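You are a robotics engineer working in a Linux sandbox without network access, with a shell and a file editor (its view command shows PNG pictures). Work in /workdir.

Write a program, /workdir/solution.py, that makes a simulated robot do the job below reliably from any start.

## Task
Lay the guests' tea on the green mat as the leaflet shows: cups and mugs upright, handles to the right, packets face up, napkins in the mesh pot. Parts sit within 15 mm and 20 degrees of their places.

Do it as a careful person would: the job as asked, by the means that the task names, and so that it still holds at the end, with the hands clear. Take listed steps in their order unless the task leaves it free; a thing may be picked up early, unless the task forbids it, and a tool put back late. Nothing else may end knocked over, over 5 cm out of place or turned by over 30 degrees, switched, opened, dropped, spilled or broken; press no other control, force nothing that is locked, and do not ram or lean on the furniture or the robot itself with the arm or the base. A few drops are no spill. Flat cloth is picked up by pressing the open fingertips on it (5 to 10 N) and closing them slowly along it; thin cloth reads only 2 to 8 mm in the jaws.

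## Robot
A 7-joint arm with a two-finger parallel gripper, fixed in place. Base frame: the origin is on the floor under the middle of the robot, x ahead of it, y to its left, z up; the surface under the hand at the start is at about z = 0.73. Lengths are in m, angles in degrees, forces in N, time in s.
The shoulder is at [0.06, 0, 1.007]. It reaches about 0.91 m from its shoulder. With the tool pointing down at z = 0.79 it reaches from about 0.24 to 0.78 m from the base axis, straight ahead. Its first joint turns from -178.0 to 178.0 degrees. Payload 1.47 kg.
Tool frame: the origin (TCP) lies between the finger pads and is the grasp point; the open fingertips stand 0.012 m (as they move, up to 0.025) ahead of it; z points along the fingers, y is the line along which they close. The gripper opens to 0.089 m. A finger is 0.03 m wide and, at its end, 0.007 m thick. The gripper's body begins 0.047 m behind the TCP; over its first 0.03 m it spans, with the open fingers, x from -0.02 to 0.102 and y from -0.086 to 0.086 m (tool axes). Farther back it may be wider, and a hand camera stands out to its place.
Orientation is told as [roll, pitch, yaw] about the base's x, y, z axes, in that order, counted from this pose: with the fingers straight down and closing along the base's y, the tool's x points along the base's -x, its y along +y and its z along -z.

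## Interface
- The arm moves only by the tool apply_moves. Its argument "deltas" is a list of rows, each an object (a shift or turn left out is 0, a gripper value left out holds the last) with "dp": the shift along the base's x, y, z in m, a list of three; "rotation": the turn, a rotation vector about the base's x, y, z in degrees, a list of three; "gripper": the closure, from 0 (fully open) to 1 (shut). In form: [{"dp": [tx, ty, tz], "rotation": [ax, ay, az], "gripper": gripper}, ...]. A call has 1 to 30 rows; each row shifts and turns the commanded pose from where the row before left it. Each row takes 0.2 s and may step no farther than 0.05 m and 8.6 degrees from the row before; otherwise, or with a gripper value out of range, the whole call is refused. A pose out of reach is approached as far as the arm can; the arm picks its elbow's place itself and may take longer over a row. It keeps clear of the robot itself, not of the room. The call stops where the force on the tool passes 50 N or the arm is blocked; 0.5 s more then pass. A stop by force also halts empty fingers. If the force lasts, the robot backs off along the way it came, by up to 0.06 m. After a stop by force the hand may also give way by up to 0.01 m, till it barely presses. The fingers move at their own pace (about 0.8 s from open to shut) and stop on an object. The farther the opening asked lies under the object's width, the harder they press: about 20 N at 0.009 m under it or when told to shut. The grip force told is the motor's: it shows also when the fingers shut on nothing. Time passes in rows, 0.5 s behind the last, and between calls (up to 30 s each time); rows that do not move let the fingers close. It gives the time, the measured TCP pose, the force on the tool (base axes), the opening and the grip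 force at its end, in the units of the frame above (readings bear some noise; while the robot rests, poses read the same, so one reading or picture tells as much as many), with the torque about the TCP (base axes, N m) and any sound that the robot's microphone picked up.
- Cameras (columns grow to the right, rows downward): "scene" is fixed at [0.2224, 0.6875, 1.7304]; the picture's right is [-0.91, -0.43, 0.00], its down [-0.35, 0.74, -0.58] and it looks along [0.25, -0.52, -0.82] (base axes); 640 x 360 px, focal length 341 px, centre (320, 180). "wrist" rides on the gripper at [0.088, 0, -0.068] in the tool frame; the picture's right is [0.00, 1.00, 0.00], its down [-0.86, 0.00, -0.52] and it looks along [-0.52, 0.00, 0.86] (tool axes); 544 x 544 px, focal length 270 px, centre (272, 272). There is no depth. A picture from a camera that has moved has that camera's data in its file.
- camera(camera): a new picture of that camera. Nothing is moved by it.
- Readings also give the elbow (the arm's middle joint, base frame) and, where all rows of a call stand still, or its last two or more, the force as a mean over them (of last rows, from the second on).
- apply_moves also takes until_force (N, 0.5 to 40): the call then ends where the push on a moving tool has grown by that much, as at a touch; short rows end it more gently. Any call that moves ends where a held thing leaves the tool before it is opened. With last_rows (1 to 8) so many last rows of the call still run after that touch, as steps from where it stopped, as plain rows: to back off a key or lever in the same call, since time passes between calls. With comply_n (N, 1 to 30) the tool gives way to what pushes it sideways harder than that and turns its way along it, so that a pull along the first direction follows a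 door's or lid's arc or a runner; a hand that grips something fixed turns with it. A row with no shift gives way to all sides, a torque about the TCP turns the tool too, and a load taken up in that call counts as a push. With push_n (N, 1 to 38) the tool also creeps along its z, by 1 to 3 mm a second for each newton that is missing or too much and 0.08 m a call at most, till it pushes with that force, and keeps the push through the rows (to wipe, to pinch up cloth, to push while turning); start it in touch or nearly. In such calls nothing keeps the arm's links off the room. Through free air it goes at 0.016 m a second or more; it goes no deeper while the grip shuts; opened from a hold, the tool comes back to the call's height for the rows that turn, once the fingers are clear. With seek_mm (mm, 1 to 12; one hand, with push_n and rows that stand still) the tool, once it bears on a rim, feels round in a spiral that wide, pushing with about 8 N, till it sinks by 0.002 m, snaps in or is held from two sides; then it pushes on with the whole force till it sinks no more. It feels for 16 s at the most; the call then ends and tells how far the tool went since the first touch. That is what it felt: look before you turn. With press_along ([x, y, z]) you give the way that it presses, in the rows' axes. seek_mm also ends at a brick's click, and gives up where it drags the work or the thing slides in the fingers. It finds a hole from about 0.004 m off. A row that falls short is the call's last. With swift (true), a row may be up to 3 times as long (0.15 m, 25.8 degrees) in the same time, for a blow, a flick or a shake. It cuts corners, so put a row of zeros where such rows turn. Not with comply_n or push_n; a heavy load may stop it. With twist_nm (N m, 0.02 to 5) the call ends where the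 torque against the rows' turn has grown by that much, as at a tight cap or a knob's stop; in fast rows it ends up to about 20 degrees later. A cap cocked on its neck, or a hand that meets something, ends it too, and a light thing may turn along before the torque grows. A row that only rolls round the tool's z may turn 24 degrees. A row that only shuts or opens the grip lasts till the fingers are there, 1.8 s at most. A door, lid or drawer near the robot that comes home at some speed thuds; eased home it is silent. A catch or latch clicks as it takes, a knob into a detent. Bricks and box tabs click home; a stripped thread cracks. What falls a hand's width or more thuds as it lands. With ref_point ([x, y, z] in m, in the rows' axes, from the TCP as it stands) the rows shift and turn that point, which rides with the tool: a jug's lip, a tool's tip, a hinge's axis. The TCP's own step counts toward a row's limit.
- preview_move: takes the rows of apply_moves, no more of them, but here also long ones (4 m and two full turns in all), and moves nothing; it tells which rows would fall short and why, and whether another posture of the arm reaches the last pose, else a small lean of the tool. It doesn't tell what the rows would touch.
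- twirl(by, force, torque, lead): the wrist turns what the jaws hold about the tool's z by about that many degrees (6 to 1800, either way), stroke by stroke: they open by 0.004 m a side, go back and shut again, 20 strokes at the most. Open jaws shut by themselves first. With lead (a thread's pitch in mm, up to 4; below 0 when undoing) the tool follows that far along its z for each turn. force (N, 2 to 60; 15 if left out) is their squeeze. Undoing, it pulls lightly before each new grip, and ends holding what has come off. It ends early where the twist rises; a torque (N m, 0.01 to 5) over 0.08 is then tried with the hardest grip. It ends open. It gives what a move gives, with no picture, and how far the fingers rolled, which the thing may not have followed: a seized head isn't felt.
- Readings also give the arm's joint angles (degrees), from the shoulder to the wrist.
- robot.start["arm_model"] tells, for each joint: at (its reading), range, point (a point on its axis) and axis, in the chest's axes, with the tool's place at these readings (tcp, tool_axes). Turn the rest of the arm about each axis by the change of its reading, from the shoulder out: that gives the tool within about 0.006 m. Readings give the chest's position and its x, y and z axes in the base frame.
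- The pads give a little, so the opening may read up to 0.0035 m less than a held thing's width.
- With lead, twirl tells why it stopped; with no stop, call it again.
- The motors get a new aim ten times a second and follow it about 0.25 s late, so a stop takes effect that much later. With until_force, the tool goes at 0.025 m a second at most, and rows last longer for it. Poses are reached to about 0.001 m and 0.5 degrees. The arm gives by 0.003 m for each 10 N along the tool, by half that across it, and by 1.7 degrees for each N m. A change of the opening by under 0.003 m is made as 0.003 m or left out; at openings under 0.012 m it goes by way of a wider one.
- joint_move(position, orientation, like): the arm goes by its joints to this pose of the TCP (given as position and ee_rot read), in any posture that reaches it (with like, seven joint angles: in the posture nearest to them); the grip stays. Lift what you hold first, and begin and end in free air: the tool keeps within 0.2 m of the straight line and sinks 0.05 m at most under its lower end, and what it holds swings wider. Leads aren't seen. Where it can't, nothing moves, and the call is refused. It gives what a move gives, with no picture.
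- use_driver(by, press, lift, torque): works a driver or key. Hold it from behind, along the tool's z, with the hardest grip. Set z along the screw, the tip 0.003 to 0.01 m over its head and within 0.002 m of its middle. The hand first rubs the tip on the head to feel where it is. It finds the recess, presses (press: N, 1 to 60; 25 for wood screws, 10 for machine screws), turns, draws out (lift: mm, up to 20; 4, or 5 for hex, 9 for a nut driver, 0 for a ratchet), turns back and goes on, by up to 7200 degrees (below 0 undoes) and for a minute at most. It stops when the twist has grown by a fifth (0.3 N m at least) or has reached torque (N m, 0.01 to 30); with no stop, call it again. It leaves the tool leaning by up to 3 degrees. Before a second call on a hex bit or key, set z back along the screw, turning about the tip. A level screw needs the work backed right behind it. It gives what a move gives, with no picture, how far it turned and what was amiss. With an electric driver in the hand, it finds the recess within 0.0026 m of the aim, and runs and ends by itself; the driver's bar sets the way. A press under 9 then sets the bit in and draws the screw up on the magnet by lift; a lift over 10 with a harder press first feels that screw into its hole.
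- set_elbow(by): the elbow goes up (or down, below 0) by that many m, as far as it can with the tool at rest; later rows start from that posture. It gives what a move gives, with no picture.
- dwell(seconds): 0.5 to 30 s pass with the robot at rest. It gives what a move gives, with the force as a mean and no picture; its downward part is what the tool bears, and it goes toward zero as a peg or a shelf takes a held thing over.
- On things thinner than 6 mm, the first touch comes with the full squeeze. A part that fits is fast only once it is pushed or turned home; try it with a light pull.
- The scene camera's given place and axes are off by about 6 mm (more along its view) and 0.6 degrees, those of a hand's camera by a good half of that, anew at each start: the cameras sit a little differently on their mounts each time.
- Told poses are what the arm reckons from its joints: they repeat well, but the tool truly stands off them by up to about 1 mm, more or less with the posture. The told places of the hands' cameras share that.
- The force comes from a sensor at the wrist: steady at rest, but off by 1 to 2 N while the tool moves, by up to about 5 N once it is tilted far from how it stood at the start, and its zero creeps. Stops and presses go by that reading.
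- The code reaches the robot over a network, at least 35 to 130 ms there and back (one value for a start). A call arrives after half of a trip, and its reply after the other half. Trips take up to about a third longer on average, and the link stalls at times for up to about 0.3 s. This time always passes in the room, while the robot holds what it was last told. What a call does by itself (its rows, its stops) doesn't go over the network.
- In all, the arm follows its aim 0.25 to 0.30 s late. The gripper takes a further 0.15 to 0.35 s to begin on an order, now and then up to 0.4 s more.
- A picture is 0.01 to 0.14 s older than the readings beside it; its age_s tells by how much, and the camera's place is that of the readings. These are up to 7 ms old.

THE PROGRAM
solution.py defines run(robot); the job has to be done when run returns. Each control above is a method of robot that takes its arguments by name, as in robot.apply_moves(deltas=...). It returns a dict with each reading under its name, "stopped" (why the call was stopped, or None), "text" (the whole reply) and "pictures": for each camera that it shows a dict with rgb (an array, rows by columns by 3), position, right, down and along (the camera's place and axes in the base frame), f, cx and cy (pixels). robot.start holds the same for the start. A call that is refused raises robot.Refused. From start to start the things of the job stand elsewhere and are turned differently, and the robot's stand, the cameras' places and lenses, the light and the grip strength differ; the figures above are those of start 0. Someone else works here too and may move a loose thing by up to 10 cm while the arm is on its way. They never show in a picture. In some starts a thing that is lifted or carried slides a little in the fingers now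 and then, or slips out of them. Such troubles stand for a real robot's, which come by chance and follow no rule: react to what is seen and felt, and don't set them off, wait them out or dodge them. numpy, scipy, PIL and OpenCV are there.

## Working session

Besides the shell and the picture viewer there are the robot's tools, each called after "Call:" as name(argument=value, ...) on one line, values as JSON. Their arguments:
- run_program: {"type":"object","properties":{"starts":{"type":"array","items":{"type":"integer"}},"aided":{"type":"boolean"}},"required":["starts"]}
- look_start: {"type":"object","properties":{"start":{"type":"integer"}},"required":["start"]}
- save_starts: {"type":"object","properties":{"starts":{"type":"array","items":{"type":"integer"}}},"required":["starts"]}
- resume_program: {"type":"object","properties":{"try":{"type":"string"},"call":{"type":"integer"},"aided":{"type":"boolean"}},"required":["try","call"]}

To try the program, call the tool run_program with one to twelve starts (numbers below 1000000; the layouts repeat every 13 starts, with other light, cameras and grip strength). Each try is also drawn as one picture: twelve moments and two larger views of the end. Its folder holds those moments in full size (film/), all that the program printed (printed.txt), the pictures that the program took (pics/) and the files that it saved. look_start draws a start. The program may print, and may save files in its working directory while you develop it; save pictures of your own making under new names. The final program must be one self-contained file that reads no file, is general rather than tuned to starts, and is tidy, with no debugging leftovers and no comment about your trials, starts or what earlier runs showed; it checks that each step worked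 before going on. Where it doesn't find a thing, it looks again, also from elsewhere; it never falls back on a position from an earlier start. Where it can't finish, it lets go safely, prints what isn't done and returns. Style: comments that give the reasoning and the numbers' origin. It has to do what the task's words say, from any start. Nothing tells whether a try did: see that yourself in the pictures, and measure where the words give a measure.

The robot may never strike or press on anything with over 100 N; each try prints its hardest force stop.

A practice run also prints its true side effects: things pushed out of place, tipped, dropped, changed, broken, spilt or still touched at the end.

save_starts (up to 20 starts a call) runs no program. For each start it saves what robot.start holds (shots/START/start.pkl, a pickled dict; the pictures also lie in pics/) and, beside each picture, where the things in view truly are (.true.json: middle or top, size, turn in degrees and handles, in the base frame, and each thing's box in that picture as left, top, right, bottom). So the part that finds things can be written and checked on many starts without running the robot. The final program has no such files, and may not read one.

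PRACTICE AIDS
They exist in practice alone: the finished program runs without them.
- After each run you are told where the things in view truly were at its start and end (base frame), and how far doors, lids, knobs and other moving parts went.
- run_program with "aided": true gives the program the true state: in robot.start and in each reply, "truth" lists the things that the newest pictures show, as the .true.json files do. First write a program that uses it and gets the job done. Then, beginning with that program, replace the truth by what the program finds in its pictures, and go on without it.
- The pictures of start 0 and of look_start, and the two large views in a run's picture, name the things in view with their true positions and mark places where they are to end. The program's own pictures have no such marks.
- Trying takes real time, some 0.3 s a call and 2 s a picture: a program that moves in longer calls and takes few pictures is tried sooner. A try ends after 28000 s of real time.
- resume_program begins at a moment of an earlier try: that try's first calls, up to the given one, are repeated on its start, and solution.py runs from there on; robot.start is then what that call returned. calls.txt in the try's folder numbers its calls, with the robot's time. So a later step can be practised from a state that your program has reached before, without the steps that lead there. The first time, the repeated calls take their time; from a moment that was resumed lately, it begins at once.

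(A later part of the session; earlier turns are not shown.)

View /workdir/view/s.png

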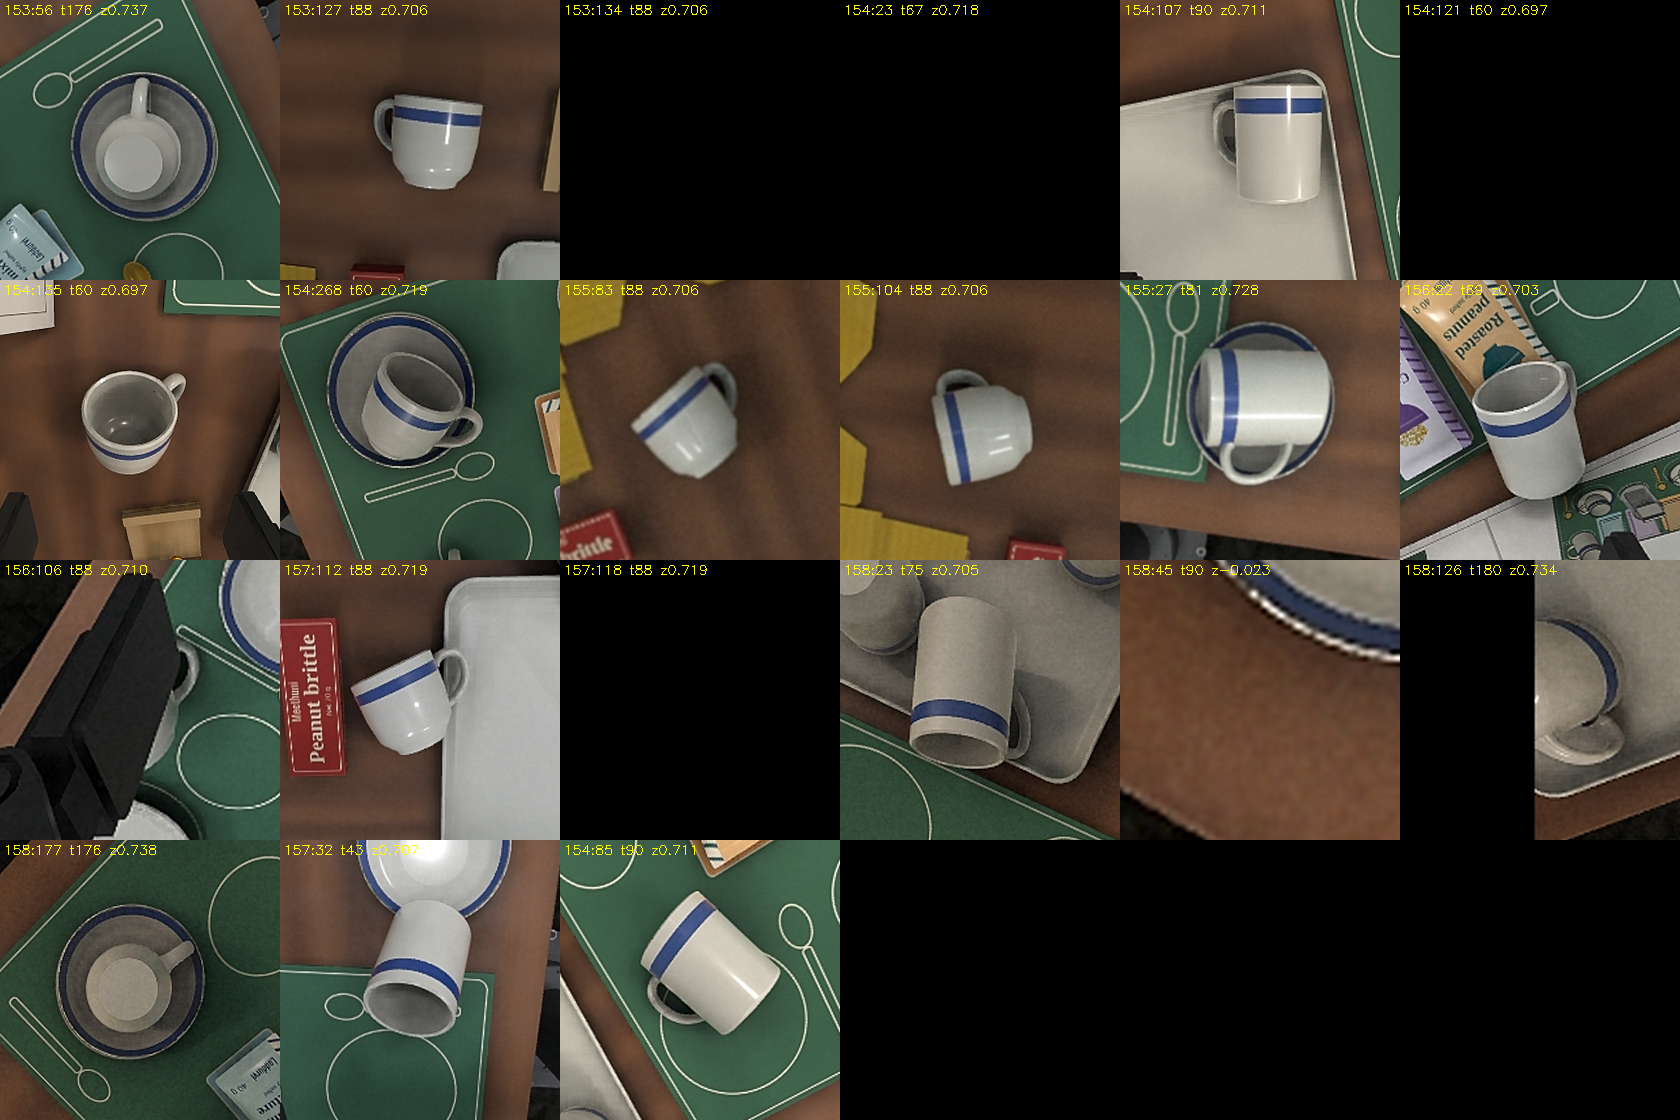

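```bash
cd /workdir; wc -l src/*.py; cat build.sh; diff -r /tmp/src_v9 src | head -300
```

```text
   151 src/1_geometry.py
   224 src/2_arm.py
   143 src/3_pictures.py
   141 src/4_finding.py
   422 src/5_things.py
   135 src/6_room.py
   352 src/7_planning.py
   506 src/8_job.py
  2074 total
#!/bin/bash
cd /workdir
cat src/[0-9]*.py > core.py
if [ "$1" = dev ]; then shift; cat core.py dev/wrap.py $(for f in "$@"; do echo dev/$f.py; done) > solution.py; else cp core.py solution.py; fi
python3 -m py_compile solution.py && wc -l solution.py
diff -r /tmp/src_v9/5_things.py src/5_things.py
36c36
<     trust; right ones reach about 0.9.
---
>     trust; right ones reach about 0.9. After a fall it may also have one of the propped shapes.
42c42
<         self.period, self.trust, self.tipping, self.rolling = period, trust, None, None
---
>         self.period, self.trust, self.tipping, self.rolling, self.propped = period, trust, None, None, []
299a300,319
> 
>     def propped(lean):
>         """Leaning on the edge of something, with its base that many degrees above its rim."""
>         tipped = turn(Y, lean) @ shift(z=-radius)
>         wall = apply(tipped @ rolled, np.vstack([circle(radius, 0, 4), circle(radius, belly, 4), circle(foot, height, 4)]))
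>         frame = shift(-radius * np.sin(np.radians(lean)), 0, -wall[:, 2].min()) @ tipped
>         top = apply(frame, [2 * radius * Z])[0, 2]
>         points, tangents = ring(foot, height) if lean > 0 else ring(radius, 0)
>         end = apply(frame @ rolled, points), tangents @ (frame @ rolled)[:3, :3].T
>         marks = [Mark(apply(frame, mark.probes), mark.test) for mark in side[:-1]] + [border(end)]
>         # Its handle may be anywhere, so the jaws can also come in turned about its axis.
>         turns = [frame @ shift(band - waist, 0, radius) @ turn(X, roll) @ inverse(frame @ shift(band - waist, 0, radius))
>                  for roll in (0, -35, 35)]
>         x, _, z = apply(frame, [(band - waist, 0, radius)])[0]
>         grips = [(turned @ round_grip(x, z, yaw, tilt), abs(tilt) / 30 + 0.3 * (k > 0))
>                  for k, turned in enumerate(turns) for yaw in (0, 180) for tilt in (0, -20, 20)]
>         return shape(frame @ rolled, [body], [trace(circle(0.006, top, 12), BAND_BLUE), trace(circle(0.012, top, 6), WHITE)],
>                      marks, Grips(grips, width, 0.028, 0.009))
> 
>     upright.propped = [propped(lean) for lean in range(-75, 76, 15) if lean]
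354a375
>         self.missed = False         # the last picture did not show it in one of its level shapes
373,374c394,397
<         grips, quarter, _ = self.shape.tipping
<         return (grips, targets @ quarter) if self.shapes is NAPKINS else None
---
>         if self.shapes is NAPKINS:
>             grips, quarter, _ = self.shape.tipping
>             return grips, targets @ quarter
>         return None
diff -r /tmp/src_v9/8_job.py src/8_job.py
126c126
<         for shape in part.shapes:
---
>         for shape in part.shapes + (part.shapes[0].propped if part.missed else []):
170a171
>         part.missed = not finds or part.shape not in part.shapes
437a439,441
>             return self.park(part)
>         if not shape.tipping:
>             # A propped part that is set down on the bare table topples into one of its level shapes.
```

```bash
cd /workdir; cat src/5_things.py
```

```text
# ---------------------------------------------------------------------------- the things

TILTS, FAR_TILTS = (0, -15, 15, -30, 30), (-45, -30, -15, 15, 30, 45, 55)


class Grips:
    """Ways to take a thing: (tool pose in its frame, cost).

    width is what the jaws read on it. They come in wider by play, and let go wider by slack.
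    The hand comes from above, or along the fingers if slanted. With feel, the fingertips first
    touch the surface. A lifted thing hangs lower by droop. A third item in an option is how the
    thing turns as the jaws close.
    """

    def __init__(self, options, width, play, slack=0.006, slanted=False, feel=False, droop=0.0):
        self.hands, self.costs, *self.turns = (np.array(column) for column in zip(*options))
        self.width, self.opening, self.release = width, min(width + play, OPEN), width + slack
        self.slanted, self.feel, self.droop = slanted, feel, droop

    def backed(self, hands, distance):
        """The hand poses drawn back by a distance."""
        return hands @ shift(z=-distance) if self.slanted else shift(z=distance) @ hands

    def holds(self, width):
        return abs(width - self.width) < min(0.007, 0.65 * self.width)


class Shape:
    """A thing as it rests one way up, in a frame on the surface under its middle.

    The spare grips only serve to get it to a better spot, and so do presses, with which it is
    drawn along. It looks the same after a turn by period. Where it has to be tipped, tipping
    holds the grips for that, the quarter turn as a change of frame, and the shape that it then
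    has; rolling holds the like for a turn about its own axis. A find counts if its score is over
    trust; right ones reach about 0.9. After a fall it may also have one of the propped shapes.
    """

    def __init__(self, name, solids, round_marks, marks, grips, spare_grips=None, presses=None, period=360, trust=0.62):
        self.name, self.solids, self.round_marks, self.marks = name, solids, round_marks, marks
        self.grips, self.spare_grips, self.presses = grips, spare_grips, presses
        self.period, self.trust, self.tipping, self.rolling, self.propped = period, trust, None, None, []
        self.balls = np.vstack([skin(solid) for solid in solids])
        self.height = self.balls[:, 2].max()


def skin(solid):
    """Balls of no size round a solid's foot, waist and top."""
    rim = circle(solid.half[0], 0, 14) if len(solid.half) == 2 else np.vstack(
        [rectangle(*solid.half[:2]), polygon(rectangle(*solid.half[:2]), 0.02)[0]])
    points = apply(solid.pose, np.vstack([rim + level * solid.half[-1] * Z for level in (-1, 0, 1)]))
    return np.column_stack([points, np.zeros(len(points))])


def block(half_x, half_y, height, x=0.0, z=0.0):
    return Solid(shift(x, 0, z + height / 2), half_x, half_y, height / 2)


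def drum(radius, height):
    return Solid(shift(z=height / 2), radius, height / 2)


def spots(xs, ys, z):
    return np.array(list(itertools.product(xs, ys, [z])))


def fingertips_at(x, z, yaw, tilt, width):
    """The hand whose fingertips (30 mm wide) are over x, with their lower corner at z."""
    middle = x, 0, z + 0.015 * abs(np.sin(np.radians(tilt)))
    return hand_at(middle, yaw, tilt) @ shift(z=-finger_reach(width))


def across(xs, tilts, z, width, corner=0.0):
    """Grips across a long thing; those near its middle and upright are the safest.

    Leaning fingertips bite a thin thing with their lower corner, which is that far from their middle.
    """
    return [(shift(x) @ turn(Z, yaw) @ fingertips_at(corner * np.sign(tilt), z, 0, tilt, width),
             abs(x) / 0.06 + abs(tilt) / 30) for x in xs for yaw in (0, 180) for tilt in tilts]


def askew(xs, skews, tilts, z, width, corner=0.0):
    """Grips for a long thing that is hard to get at: leaning far, or askew, so that it turns in the jaws."""
    turns = [(x, skew, shift(x) @ turn(Z, skew) @ shift(-x)) for x in xs for skew in skews]
    return [(turned @ hand, cost + abs(skew) / 30, turned) for x, skew, turned in turns
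            for hand, cost in across((x,), tilts, z, width, corner)]


def over_end(leans):
    """The yaws and tilts of a hand that leans toward +x, over the end of a thing that is to come up."""
    return [(yaw, side * lean) for lean in leans for yaw, side in ((0, -1), (180, 1))]


def pressing(x, z):
    """Poses in which the shut fingers' lowest point is at (x, 0, z), to draw a flat thing along."""
    options = []
    for yaw, tilt, spin in itertools.product(range(0, 360, 8), (20, 32, 40, 48), (0, -35, 35, -70, 70)):
        hand = hand_at((0, 0, 0), yaw, tilt) @ turn(Z, spin)
        balls = carried(hand[None], finger_balls(0))[0]
        bottoms = balls[:, :3] - balls[:, 3:] * Z
        lowest = bottoms[bottoms[:, 2] < bottoms[:, 2].min() + 0.0005].mean(axis=0)
        options.append((shift(x, 0, z) @ shift(*-lowest) @ hand, tilt / 60 + abs(spin) / 150))
    return Grips(options, 0, 0)


def packet(name, paper, picture):
    """118 x 58 x 22 mm, with x toward the top of its print, where a dark bowl is shown."""
    angles = np.linspace(np.pi / 2, 3 * np.pi / 2, 7)
    bowl = np.column_stack([0.0258 + 0.019 * np.cos(angles), 0.016 * np.sin(angles) - 0.0033, np.full(7, 0.02)])
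    return Shape(name + " packet", [block(0.059, 0.029, 0.013), block(0.048, 0.021, 0.022)],
                 [patch(circle(0.017, 0.02, 12), paper)],
                 [patch(spots((0.013, 0.020), (-0.009, -0.003, 0.003), 0.02), picture),
                  edge(polygon(bowl, 0.006), -0.5 * LIGHT),
                  patch(spots((-0.052, -0.035, 0.0, 0.047, 0.054), (-0.02, -0.004, 0.012), 0.016), paper),
                  edge(polygon(rectangle(0.0585, 0.0285, 0.012), 0.012), 0.3 * LIGHT, 0.0025)],
                 Grips(across((0, -0.015, 0.015, -0.038, 0.038), TILTS, 0.003, 0.058), 0.0575, 0.011, 0.005),
                 Grips(askew((0, -0.02, 0.02), (0, -15, 15, -28, 28), FAR_TILTS, 0.003, 0.058), 0.0575, 0.031),
                 pressing(0, 0.022))


def bowl_outline(inset, count):
    return circle(1, 0, count) * (0.0155 - inset, 0.0112 - inset, 0) + (0.039, 0, 0.005)


def rim_light(shot, pose):
    """How much lighter the edge of a spoon's bowl is than 3 mm farther in.

    From close by that is over 0 for its hollow and under -0.1 for its back.
    """
    _, pose = polish(SPOON[0], shot, pose)
    rings = np.array([bowl_outline(inset, 24) for inset in np.arange(-2, 14) * 0.0005])
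    light, _, yellow = np.moveaxis(shot.sample(apply(pose, rings)), -1, 0)
    # Going inward in steps of 0.5 mm, the edge is where the brass begins.
    profiles = np.take_along_axis(light, (yellow[:10] > 0.55).argmax(axis=0) + np.arange(7)[:, None], axis=0)
    return np.median(np.nan_to_num(profiles[:3].max(axis=0) - profiles[-1]))


def spoon():
    """108 mm long, with x toward the bowl; the handle is 6 to 9 mm wide. Face up, and face down."""
    handle = spots(np.linspace(-0.05, 0.018, 9), (0,), 0.004)
    ends = np.array([(-0.054, 0, 0.004), (0.0545, 0, 0.005)])
    middle = np.tile(0.004 * Z, (8, 1))
    grips = across((0.004, -0.008, -0.02, -0.032, -0.042), TILTS, 0.0, 0.008, 0.009)
    # A corner of the fingertips is too small to turn it far.
    spare_grips = (askew((0.01, -0.012, -0.034), (-15, 15, -30, 30, -45, 45), (0, -15, 15), 0.0, 0.008, 0.009)
                 + askew((0.01, -0.012, -0.034), (0, -15, 15), (-30, 30, -45, 45), 0.0, 0.008, 0.009))
    face_up, face_down = (
        Shape("spoon", [block(0.039, 0.0045, 0.006, x=-0.015), block(0.016, 0.011, 0.007, x=0.039)],
              [patch(middle[:1], BRASS), contrast([middle], [circle(0.011, 0.004, 8)], 0.25 * YELLOW)],
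              [patch(handle, BRASS), patch(spots((0.032, 0.039, 0.046), (-0.006, 0, 0.006), 0.004), BRASS),
               ridge((handle, np.tile(X, (9, 1))), 0.35 * YELLOW, 0.006),
               edge(polygon(bowl_outline(0, 12), 0.006), 0.3 * YELLOW),
               edge((ends, np.array([-Y, Y])), 0.25 * YELLOW, 0.003)],
              Grips(grips, 0.0075, 0.014, 0.007, feel=True),
              Grips(spare_grips, 0.0075, 0.04, feel=True),
              pressing(0.039, 0.002)) for _ in range(2))
    # Stood on its bowl 20 degrees past upright, it comes down on its other side when it is let go.
    raising = [(fingertips_at(-0.033, 0, 0, tilt, 0.008), abs(tilt - 52) / 30) for tilt in (52, 45, 58)]
    face_down.tipping = (Grips(raising, 0.0075, 0.014, 0.004, feel=True),
                         shift(0.054) @ turn(Z, 180) @ turn(Y, 110) @ shift(-0.054, 0, -0.003), face_up)
    return face_up, face_down


def saucer():
    """Too wide for the jaws, so it is pinched at its rim with the hand leaning 45 degrees outward."""
    pinches = [(turn(Z, yaw) @ hand_at((0.0455, 0, 0.0125), 90 * side, 0, 45 * side)
                @ shift(z=-finger_reach(0.005)), 0) for yaw in range(0, 360, 15) for side in (-1, 1)]
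    return Shape("saucer", [drum(0.053, 0.019)],
                 [patch(circle(0.041, 0.014, 12), WHITE), ridge(ring(0.049, 0.017), -0.12 * YELLOW, 0.004),
                  edge(ring(0.047, 0.016), 0.35 * LIGHT)], [],
                 Grips(pinches, 0.005, 0.011, 0.011, slanted=True, droop=0.012), period=15)


def pot():
    """Black mesh with a silver rim, gripped just under that rim, where it is stiff."""
    grips = [(hand_at((0, 0, 0.073), yaw, tilt), abs(tilt) / 30)
             for yaw in range(0, 360, 15) for tilt in (0, -15, 15, 30, 45)]
    # Where there is no room for the open jaws, they pinch its wall, 20 mm deep and centred at half that depth.
    # With its curve across the flat pads, the wall reads 8 mm.
    pinches = [(turn(Z, yaw) @ shift(y=0.032 * side)
                @ fingertips_at(0.01 * np.tan(np.radians(tilt)), 0.068, 0, tilt, 0.008), tilt / 30)
               for yaw in range(0, 360, 15) for side in (-1, 1) for tilt in (0, 20, 35, 45)]
    upright = Shape("pot", [drum(0.036, 0.088)],
                    [patch(circle(0.0348, 0.087, 12), WHITE), ridge(ring(0.0348, 0.087), 0.5 * LIGHT, 0.004),
                     patch(np.vstack([circle(0.02, 0.04, 6), circle(0.02, 0.01, 6)]), BLACK)], [],
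                    Grips(grips, 0.0705, 0.0185, 0.014), Grips(pinches, 0.008, 0.015, 0.011), period=15)

    # Fallen on its side it has its rim toward +x. The TCP stays 8 mm short of its axis.
    def gripping(x, options):
        hands = [hand_at((x, 0, 0.036), yaw, tilt) @ shift(z=-0.008) for yaw, tilt in options]
        return Grips([(hand, abs(tilt) / 60) for hand, (_, tilt) in zip(hands, options)], 0.0705, 0.0185, 0.014)

    laid = shift(z=0.036) @ turn(Y, 90) @ shift(z=-0.044)
    flanks, rim = spots(np.linspace(-0.04, 0.035, 8), (-0.0355, 0.0355), 0.036), arch(0.0355, 0.043, 0.036)
    fallen = Shape("pot", [drum(0.036, 0.088).moved(laid)], [patch(circle(0.024, 0.062, 12), MESH)],
                   [ridge(rim, 0.3 * LIGHT, 0.004), patch(rim[0], SHADED_WHITE),
                    patch(np.vstack([arch(0.035, x, 0.036)[0] for x in (-0.04, -0.02, 0.02)]), MESH),
                    edge((flanks, -np.sign(flanks[:, 1:2]) * X), -0.25 * LIGHT, 0.003),
                    border(arch(0.035, -0.044, 0.036), 0.003)],
                   gripping(0.02, list(itertools.product((0, 180), (0, -20, 20)))), trust=0.82)
    fallen.tipping = gripping(0.027, over_end((35, 45, 55, 25))), inverse(laid), upright
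    return [upright, fallen]


def napkins():
    """A bundle of 116 x 52 x 18 mm with a 21 mm green band: standing, and lying along x."""
    # A saucer seen behind the empty pot's rim can score 0.89 as their top; the true top scores 1.
    standing = Shape("napkins", [block(0.009, 0.026, 0.116)], [patch(circle(0.004, 0.116, 4), WHITE)],
                     [patch(spots((-0.004, 0.004), (-0.02, -0.01, 0, 0.01, 0.02), 0.116), WHITE),
                      edge(polygon(rectangle(0.009, 0.026, 0.116), 0.008), 0.3 * LIGHT)],
                     Grips(across((0,), (0, -20, 20), 0.092, 0.052), 0.051, 0.024), period=180, trust=0.92)
    band = spots((-0.0103, 0.0103), np.linspace(-0.02, 0.02, 5), 0.018)
    lying = Shape("napkins", [block(0.058, 0.026, 0.018)],
                  [patch(circle(0.005, 0.018, 4), GREEN), patch(circle(0.022, 0.018, 12), WHITE)],
                  [edge((band, np.sign(band[:, :1]) * Y), -0.5 * LIGHT),
                   patch(spots((-0.05, -0.025, 0.025, 0.05), (-0.019, 0, 0.019), 0.018), WHITE),
                   edge(polygon(rectangle(0.058, 0.026, 0.018), 0.012), 0.4 * LIGHT)],
                  Grips(across((0, -0.02, 0.02), TILTS, 0.002, 0.052), 0.051, 0.02),
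                  Grips(askew((0, -0.025, 0.025), (0, -18, 18, -35, 35), FAR_TILTS, 0.002, 0.052), 0.051, 0.038),
                  pressing(0, 0.018), period=180)
    # The hand leans over the end that comes up, so near it that the fingers stay above the pot's rim.
    leaning = [(fingertips_at(0.040, 0.0015, yaw, tilt, 0.052), abs(abs(tilt) - 45) / 30)
               for yaw, tilt in over_end((25, 35, 45, 55))]
    lying.tipping = Grips(leaning, 0.051, 0.02, 0.008), shift(z=0.058) @ turn(Y, -90) @ shift(z=-0.009), standing
    return [standing, lying]


def vessel(name, height, foot, belly, waist, handle):
    """A cup or mug: upright, upside down, and fallen on its side.

    Its wall has a radius of 29 mm and foot is that of its base. The rest are depths under the rim:
    belly where the wall begins to narrow, waist where it is gripped, and handle that part's
    centre line as (radius, depth).
    """
    radius, width, band = 0.029, 0.057, 0.14 * height
    handle = np.array([(out, 0, depth) for out, depth in handle])
    body = drum(radius, height)
    loop = Solid(shift(*(handle.min(axis=0) + handle.max(axis=0)) / 2), 0.013, 0.004, np.ptp(handle[:, 2]) / 2 + 0.004)

    def shape(frame, solids, round_marks, marks, grips):
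        # White on white is easily imagined, so these shapes have to fit more closely than the others.
        return Shape(name, [solid.moved(frame) for solid in solids], round_marks, marks, grips, trust=0.84)

    def handle_marks(points):
        # Its width of 8 mm tells it from the lines that are printed on the mat.
        points = points + 0.002 * Z
        return [ridge((points, np.tile(X, (len(points), 1))), 0.1 * LIGHT, 0.007, (-0.0018, 0.0018)),
                patch(np.vstack([points - 0.002 * Y, points + 0.002 * Y]), WHITE)]

    def round_grip(x, z, yaw, tilt):
        # With the TCP 13 mm short of the middle, the rim and the handle clear the gripper's body.
        return hand_at((x, 0, z), yaw, tilt) @ shift(z=-0.013)

    def from_above(z):
        return Grips([(round_grip(0, z, yaw + off, tilt), abs(off) / 50 + abs(tilt) / 30)
                      for yaw in (0, 180) for off in (0, -20, 20, -40, 40) for tilt in (0, -15, 15)],
                     width, 0.018, 0.009)

    def tipping(x, z):
        # From 30 degrees one way to 60 the other, neither the camera nor the wrist meets the table.
        return Grips([(round_grip(x, z, 0, -30), 0)], width, 0.018, 0.007)

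    half = len(handle) // 2
    base = [patch(circle(0.012, height, 6), WHITE), edge(ring(foot, height), 0.08 * LIGHT - 0.025 * YELLOW),
            even(circle(foot - 0.004, height, 16), circle(foot / 2 - 0.002, height, 16)), border(ring(radius, belly))]
    upturned = shape(np.eye(4), [body, loop], base, handle_marks(handle[half:]), from_above(waist))

    righted = shift(z=height) @ turn(X, 180)
    rim = [patch(circle(0.027, height, 12), WHITE), ridge(ring(0.027, height), 0.15 * LIGHT, 0.004),
           patch(circle(0.018, height, 8), SHADED_WHITE)]
    upright = shape(righted, [body, loop], rim, handle_marks(apply(righted, handle[:half])), from_above(height - waist))

    # Between its two quarter turns it lies with the handle up, and is not let out of the jaws.
    laid = shift(z=radius) @ turn(Y, -90) @ shift(z=-waist)
    lying = shape(laid, [body, loop], [], [], None)
    upturned.tipping = tipping(0, waist), laid, lying
    lying.tipping = tipping(0, radius), righted @ inverse(laid), upright

    # Left to itself it mostly rolls till the handle meets the table, so it is gripped 6 mm higher.
    # The frame is under the blue band, which is easy to find.
    def arc(across, depth):
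        return arch(across, band - depth, radius)

    def level(x, span, options):
        return Grips([(round_grip(x, radius + 0.001, yaw, tilt), 0) for yaw, tilt in options], span, 0.018)

    rolled = shift(band - waist) @ laid
    flanks = spots(band - np.linspace(0.002, belly - 0.002, 8), (-radius, radius), radius)
    side = [patch(arc(radius, band)[0], BAND_BLUE), ridge(arc(radius, band), -0.3 * YELLOW, 0.0065),
            patch(np.vstack([arc(0.024, depth)[0] for depth in (waist, height - 0.008)]), SHADED_WHITE),
            border((flanks, np.tile(X, (16, 1)))), border(arc(foot, height))]
    fallen = shape(rolled, [body, loop.moved(turn(Z, 118)), loop.moved(turn(Z, -118))],
                   [trace(circle(0.01, 0.057, 12), BAND_BLUE), trace(circle(0.012, 0.057, 6), WHITE)], side,
                   level(band - height / 2, height, ((90, 0), (-90, 0))))
    fallen.spare_grips = level(band - waist, width, ((0, 0), (180, 0)))
    fallen.tipping = tipping(band - waist, radius + 0.006), righted @ inverse(rolled), upright
    # A handle that stays 35 to 100 degrees from the top is in a finger's way, but the two ends are free.
    fallen.rolling = (level(band - height / 2, height, ((90, -30), (-90, 30))),
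                      shift(z=radius) @ turn(X, 60) @ shift(z=-radius))

    def propped(lean):
        """Leaning on the edge of something, with its base that many degrees above its rim."""
        tipped = turn(Y, lean) @ shift(z=-radius)
        wall = apply(tipped @ rolled, np.vstack([circle(radius, 0, 4), circle(radius, belly, 4), circle(foot, height, 4)]))
        frame = shift(-radius * np.sin(np.radians(lean)), 0, -wall[:, 2].min()) @ tipped
        top = apply(frame, [2 * radius * Z])[0, 2]
        points, tangents = ring(foot, height) if lean > 0 else ring(radius, 0)
        end = apply(frame @ rolled, points), tangents @ (frame @ rolled)[:3, :3].T
        marks = [Mark(apply(frame, mark.probes), mark.test) for mark in side[:-1]] + [border(end)]
        # Its handle may be anywhere, so the jaws can also come in turned about its axis.
        turns = [frame @ shift(band - waist, 0, radius) @ turn(X, roll) @ inverse(frame @ shift(band - waist, 0, radius))
                 for roll in (0, -35, 35)]
        x, _, z = apply(frame, [(band - waist, 0, radius)])[0]
        grips = [(turned @ round_grip(x, z, yaw, tilt), abs(tilt) / 30 + 0.3 * (k > 0))
                 for k, turned in enumerate(turns) for yaw in (0, 180) for tilt in (0, -20, 20)]
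        return shape(frame @ rolled, [body], [trace(circle(0.006, top, 12), BAND_BLUE), trace(circle(0.012, top, 6), WHITE)],
                     marks, Grips(grips, width, 0.028, 0.009))

    upright.propped = [propped(lean) for lean in range(-75, 76, 15) if lean]
    return [upright, upturned, fallen]


# Each thing's shapes, the one that it is to end in first. Sizes are measured in close pictures.
PACKETS = {
    "orange": [packet("orange", ((-0.9, 0.13, 0.21), (0.2, 0.27, 0.40)), ((-1.8, -0.9, -0.16), (-0.7, -0.25, 0.05)))],
    "purple": [packet("purple", ((-0.8, -0.02, -0.16), (0.3, 0.08, -0.06)), ((-1.6, 0.1, -0.8), (-0.4, 0.45, -0.25)))],
    "blue": [packet("blue", ((-0.8, -0.22, -0.08), (0.2, -0.08, 0.01)), ((-1.9, -0.45, -0.55), (-0.8, -0.1, -0.2)))]}
(*SPOON, FACE_DOWN), SAUCER, POT, NAPKINS = spoon(), [saucer()], pot(), napkins()
MUG = vessel("mug", 0.072, 0.0285, 0.071, 0.036,
             [(0.034, 0.010), (0.040, 0.010), (0.046, 0.012), (0.052, 0.018), (0.054, 0.026),
              (0.052, 0.038), (0.047, 0.047), (0.041, 0.052), (0.035, 0.055)])
CUP = vessel("cup", 0.055, 0.018, 0.030, 0.024,
             [(0.034, 0.008), (0.039, 0.008), (0.044, 0.010), (0.048, 0.014), (0.049, 0.019),
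              (0.048, 0.026), (0.044, 0.032), (0.039, 0.036), (0.034, 0.039)])
NESTED = {CUP[0], SAUCER[0]}, {NAPKINS[0], POT[0]}


def leaflet():
    """A board of 420 x 305 mm that leans back by 30 degrees, in a frame under its front edge."""
    board = shift(z=0.006) @ turn(Y, -60)
    front = apply(board, spots((0,), np.linspace(-0.2, 0.2, 21), 0))
    sides = [(apply(board, spots(np.linspace(0.005, 0.1, 10), (0.21 * side,), 0)), np.tile(-side * X, (10, 1)))
             for side in (-1, 1)]
    solids = [Solid(board @ shift(0.15, 0, -0.003), 0.1525, 0.21, 0.004), block(0.0965, 0.21, 0.008, x=0.0965),
              Solid(shift(0.193) @ turn(Y, -99) @ shift(0.134), 0.134, 0.21, 0.004)]
    round_edge = circle(0.008, 0.006, 8)
    paper_on_wood = Mark([round_edge, round_edge * (-1, -1, 1)],
                         lambda colours: likeness(colours[:, 0], WHITE) * likeness(colours[:, 1], WOOD))
    return Shape("leaflet", solids, [paper_on_wood],
                 [edge((front, np.tile(-Y, (21, 1))), 0.4 * LIGHT, 0.003)]
                 + [edge(side, 0.25 * LIGHT, 0.003) for side in sides], None, trust=0.55)


def printed_mat():
    """The mat's border line; its long and its short sides each tell of a shift across them."""
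    points, tangents = polygon(rectangle(*MAT_BORDER), 0.015)
    sides = [ridge((points[which], tangents[which]), 0.2 * LIGHT, 0.003) for which in (tangents.T[:2] != 0)]
    return Shape("mat", [block(*MAT_HALF, 0.001, z=-MAT_THICKNESS)], [], sides, None)


LEAFLET, MAT = leaflet(), printed_mat()


# The task allows 15 mm and 20 degrees; our own measure may be off by 3 mm and 4 degrees.
GOOD, PASSABLE = (0.006, 8), (0.012, 16)


class Part:
    """One thing of the job, with its place, and the part that it is to stand on or in."""

    def __init__(self, shapes, place, base=None):
        self.shapes, self.place, self.base = shapes, place, base
        self.name, self.shape, self.pose = shapes[0].name, None, None
        self.lost = True            # it has to be searched for
        self.missed = False         # the last picture did not show it in one of its level shapes
        self.tried = []             # grips that failed, in its frame
        self.parked = []            # poses from which it had to be put somewhere else

    def solids(self):
        return [solid.moved(self.pose) for solid in self.shape.solids]

    def target(self):
        """Its place; in a saucer or the pot that is the middle of these, 5 mm up."""
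        if self.base is None or not self.base.laid():
            return self.place
        return shift(*(self.base.pose[:3, 3] + 0.005 * Z - self.place[:3, 3])) @ self.place

    def last_move(self):
        """The grips and the targets that bring it to its place, or None if it has to be turned over first."""
        final = self.shapes[0]
        targets = np.array([self.target() @ turn(Z, yaw) for yaw in range(0, 360, final.period)])
        if self.shape is final:
            return final.grips, targets
        if self.shapes is NAPKINS:
            grips, quarter, _ = self.shape.tipping
            return grips, targets @ quarter
        return None

    def within(self, distance, angle):
        if self.lost or self.shape is not self.shapes[0]:
            return False
        scale = 360 / self.shape.period
        turned = abs(wrap(scale * (bearing(self.pose[:, 0]) - bearing(self.place[:, 0])))) / scale
        return (turned < angle and apart(self.pose, self.target()) < distance
                and apart(self.pose, self.place) < PASSABLE[0])

    def laid(self):
        return self.within(*PASSABLE) and (self.base is None or self.base.laid())


def setting(mat):
    """The parts in the order of the leaflet's steps."""
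    def at(place, yaw=0):
        return mat @ shift(*place) @ turn(Z, yaw)

    # Of two alike, the place farther from where they wait comes first, so none is carried over its twin.
    saucers = [Part(SAUCER, at(place)) for place in SAUCER_PLACES]
    pot = Part(POT, at(POT_PLACE))
    return ([Part(PACKETS[colour], at(place)) for colour, place in FIELDS.items()]
            + [Part(MUG, at(place, -90)) for place in MUG_PLACES[::-1]] + saucers
            + [Part(CUP, saucer.place @ turn(Z, -90), saucer) for saucer in saucers[::-1]]
            + [Part(SPOON, at(place)) for place in SPOON_PLACES[::-1]] + [pot, Part(NAPKINS, pot.place, pot)])
```

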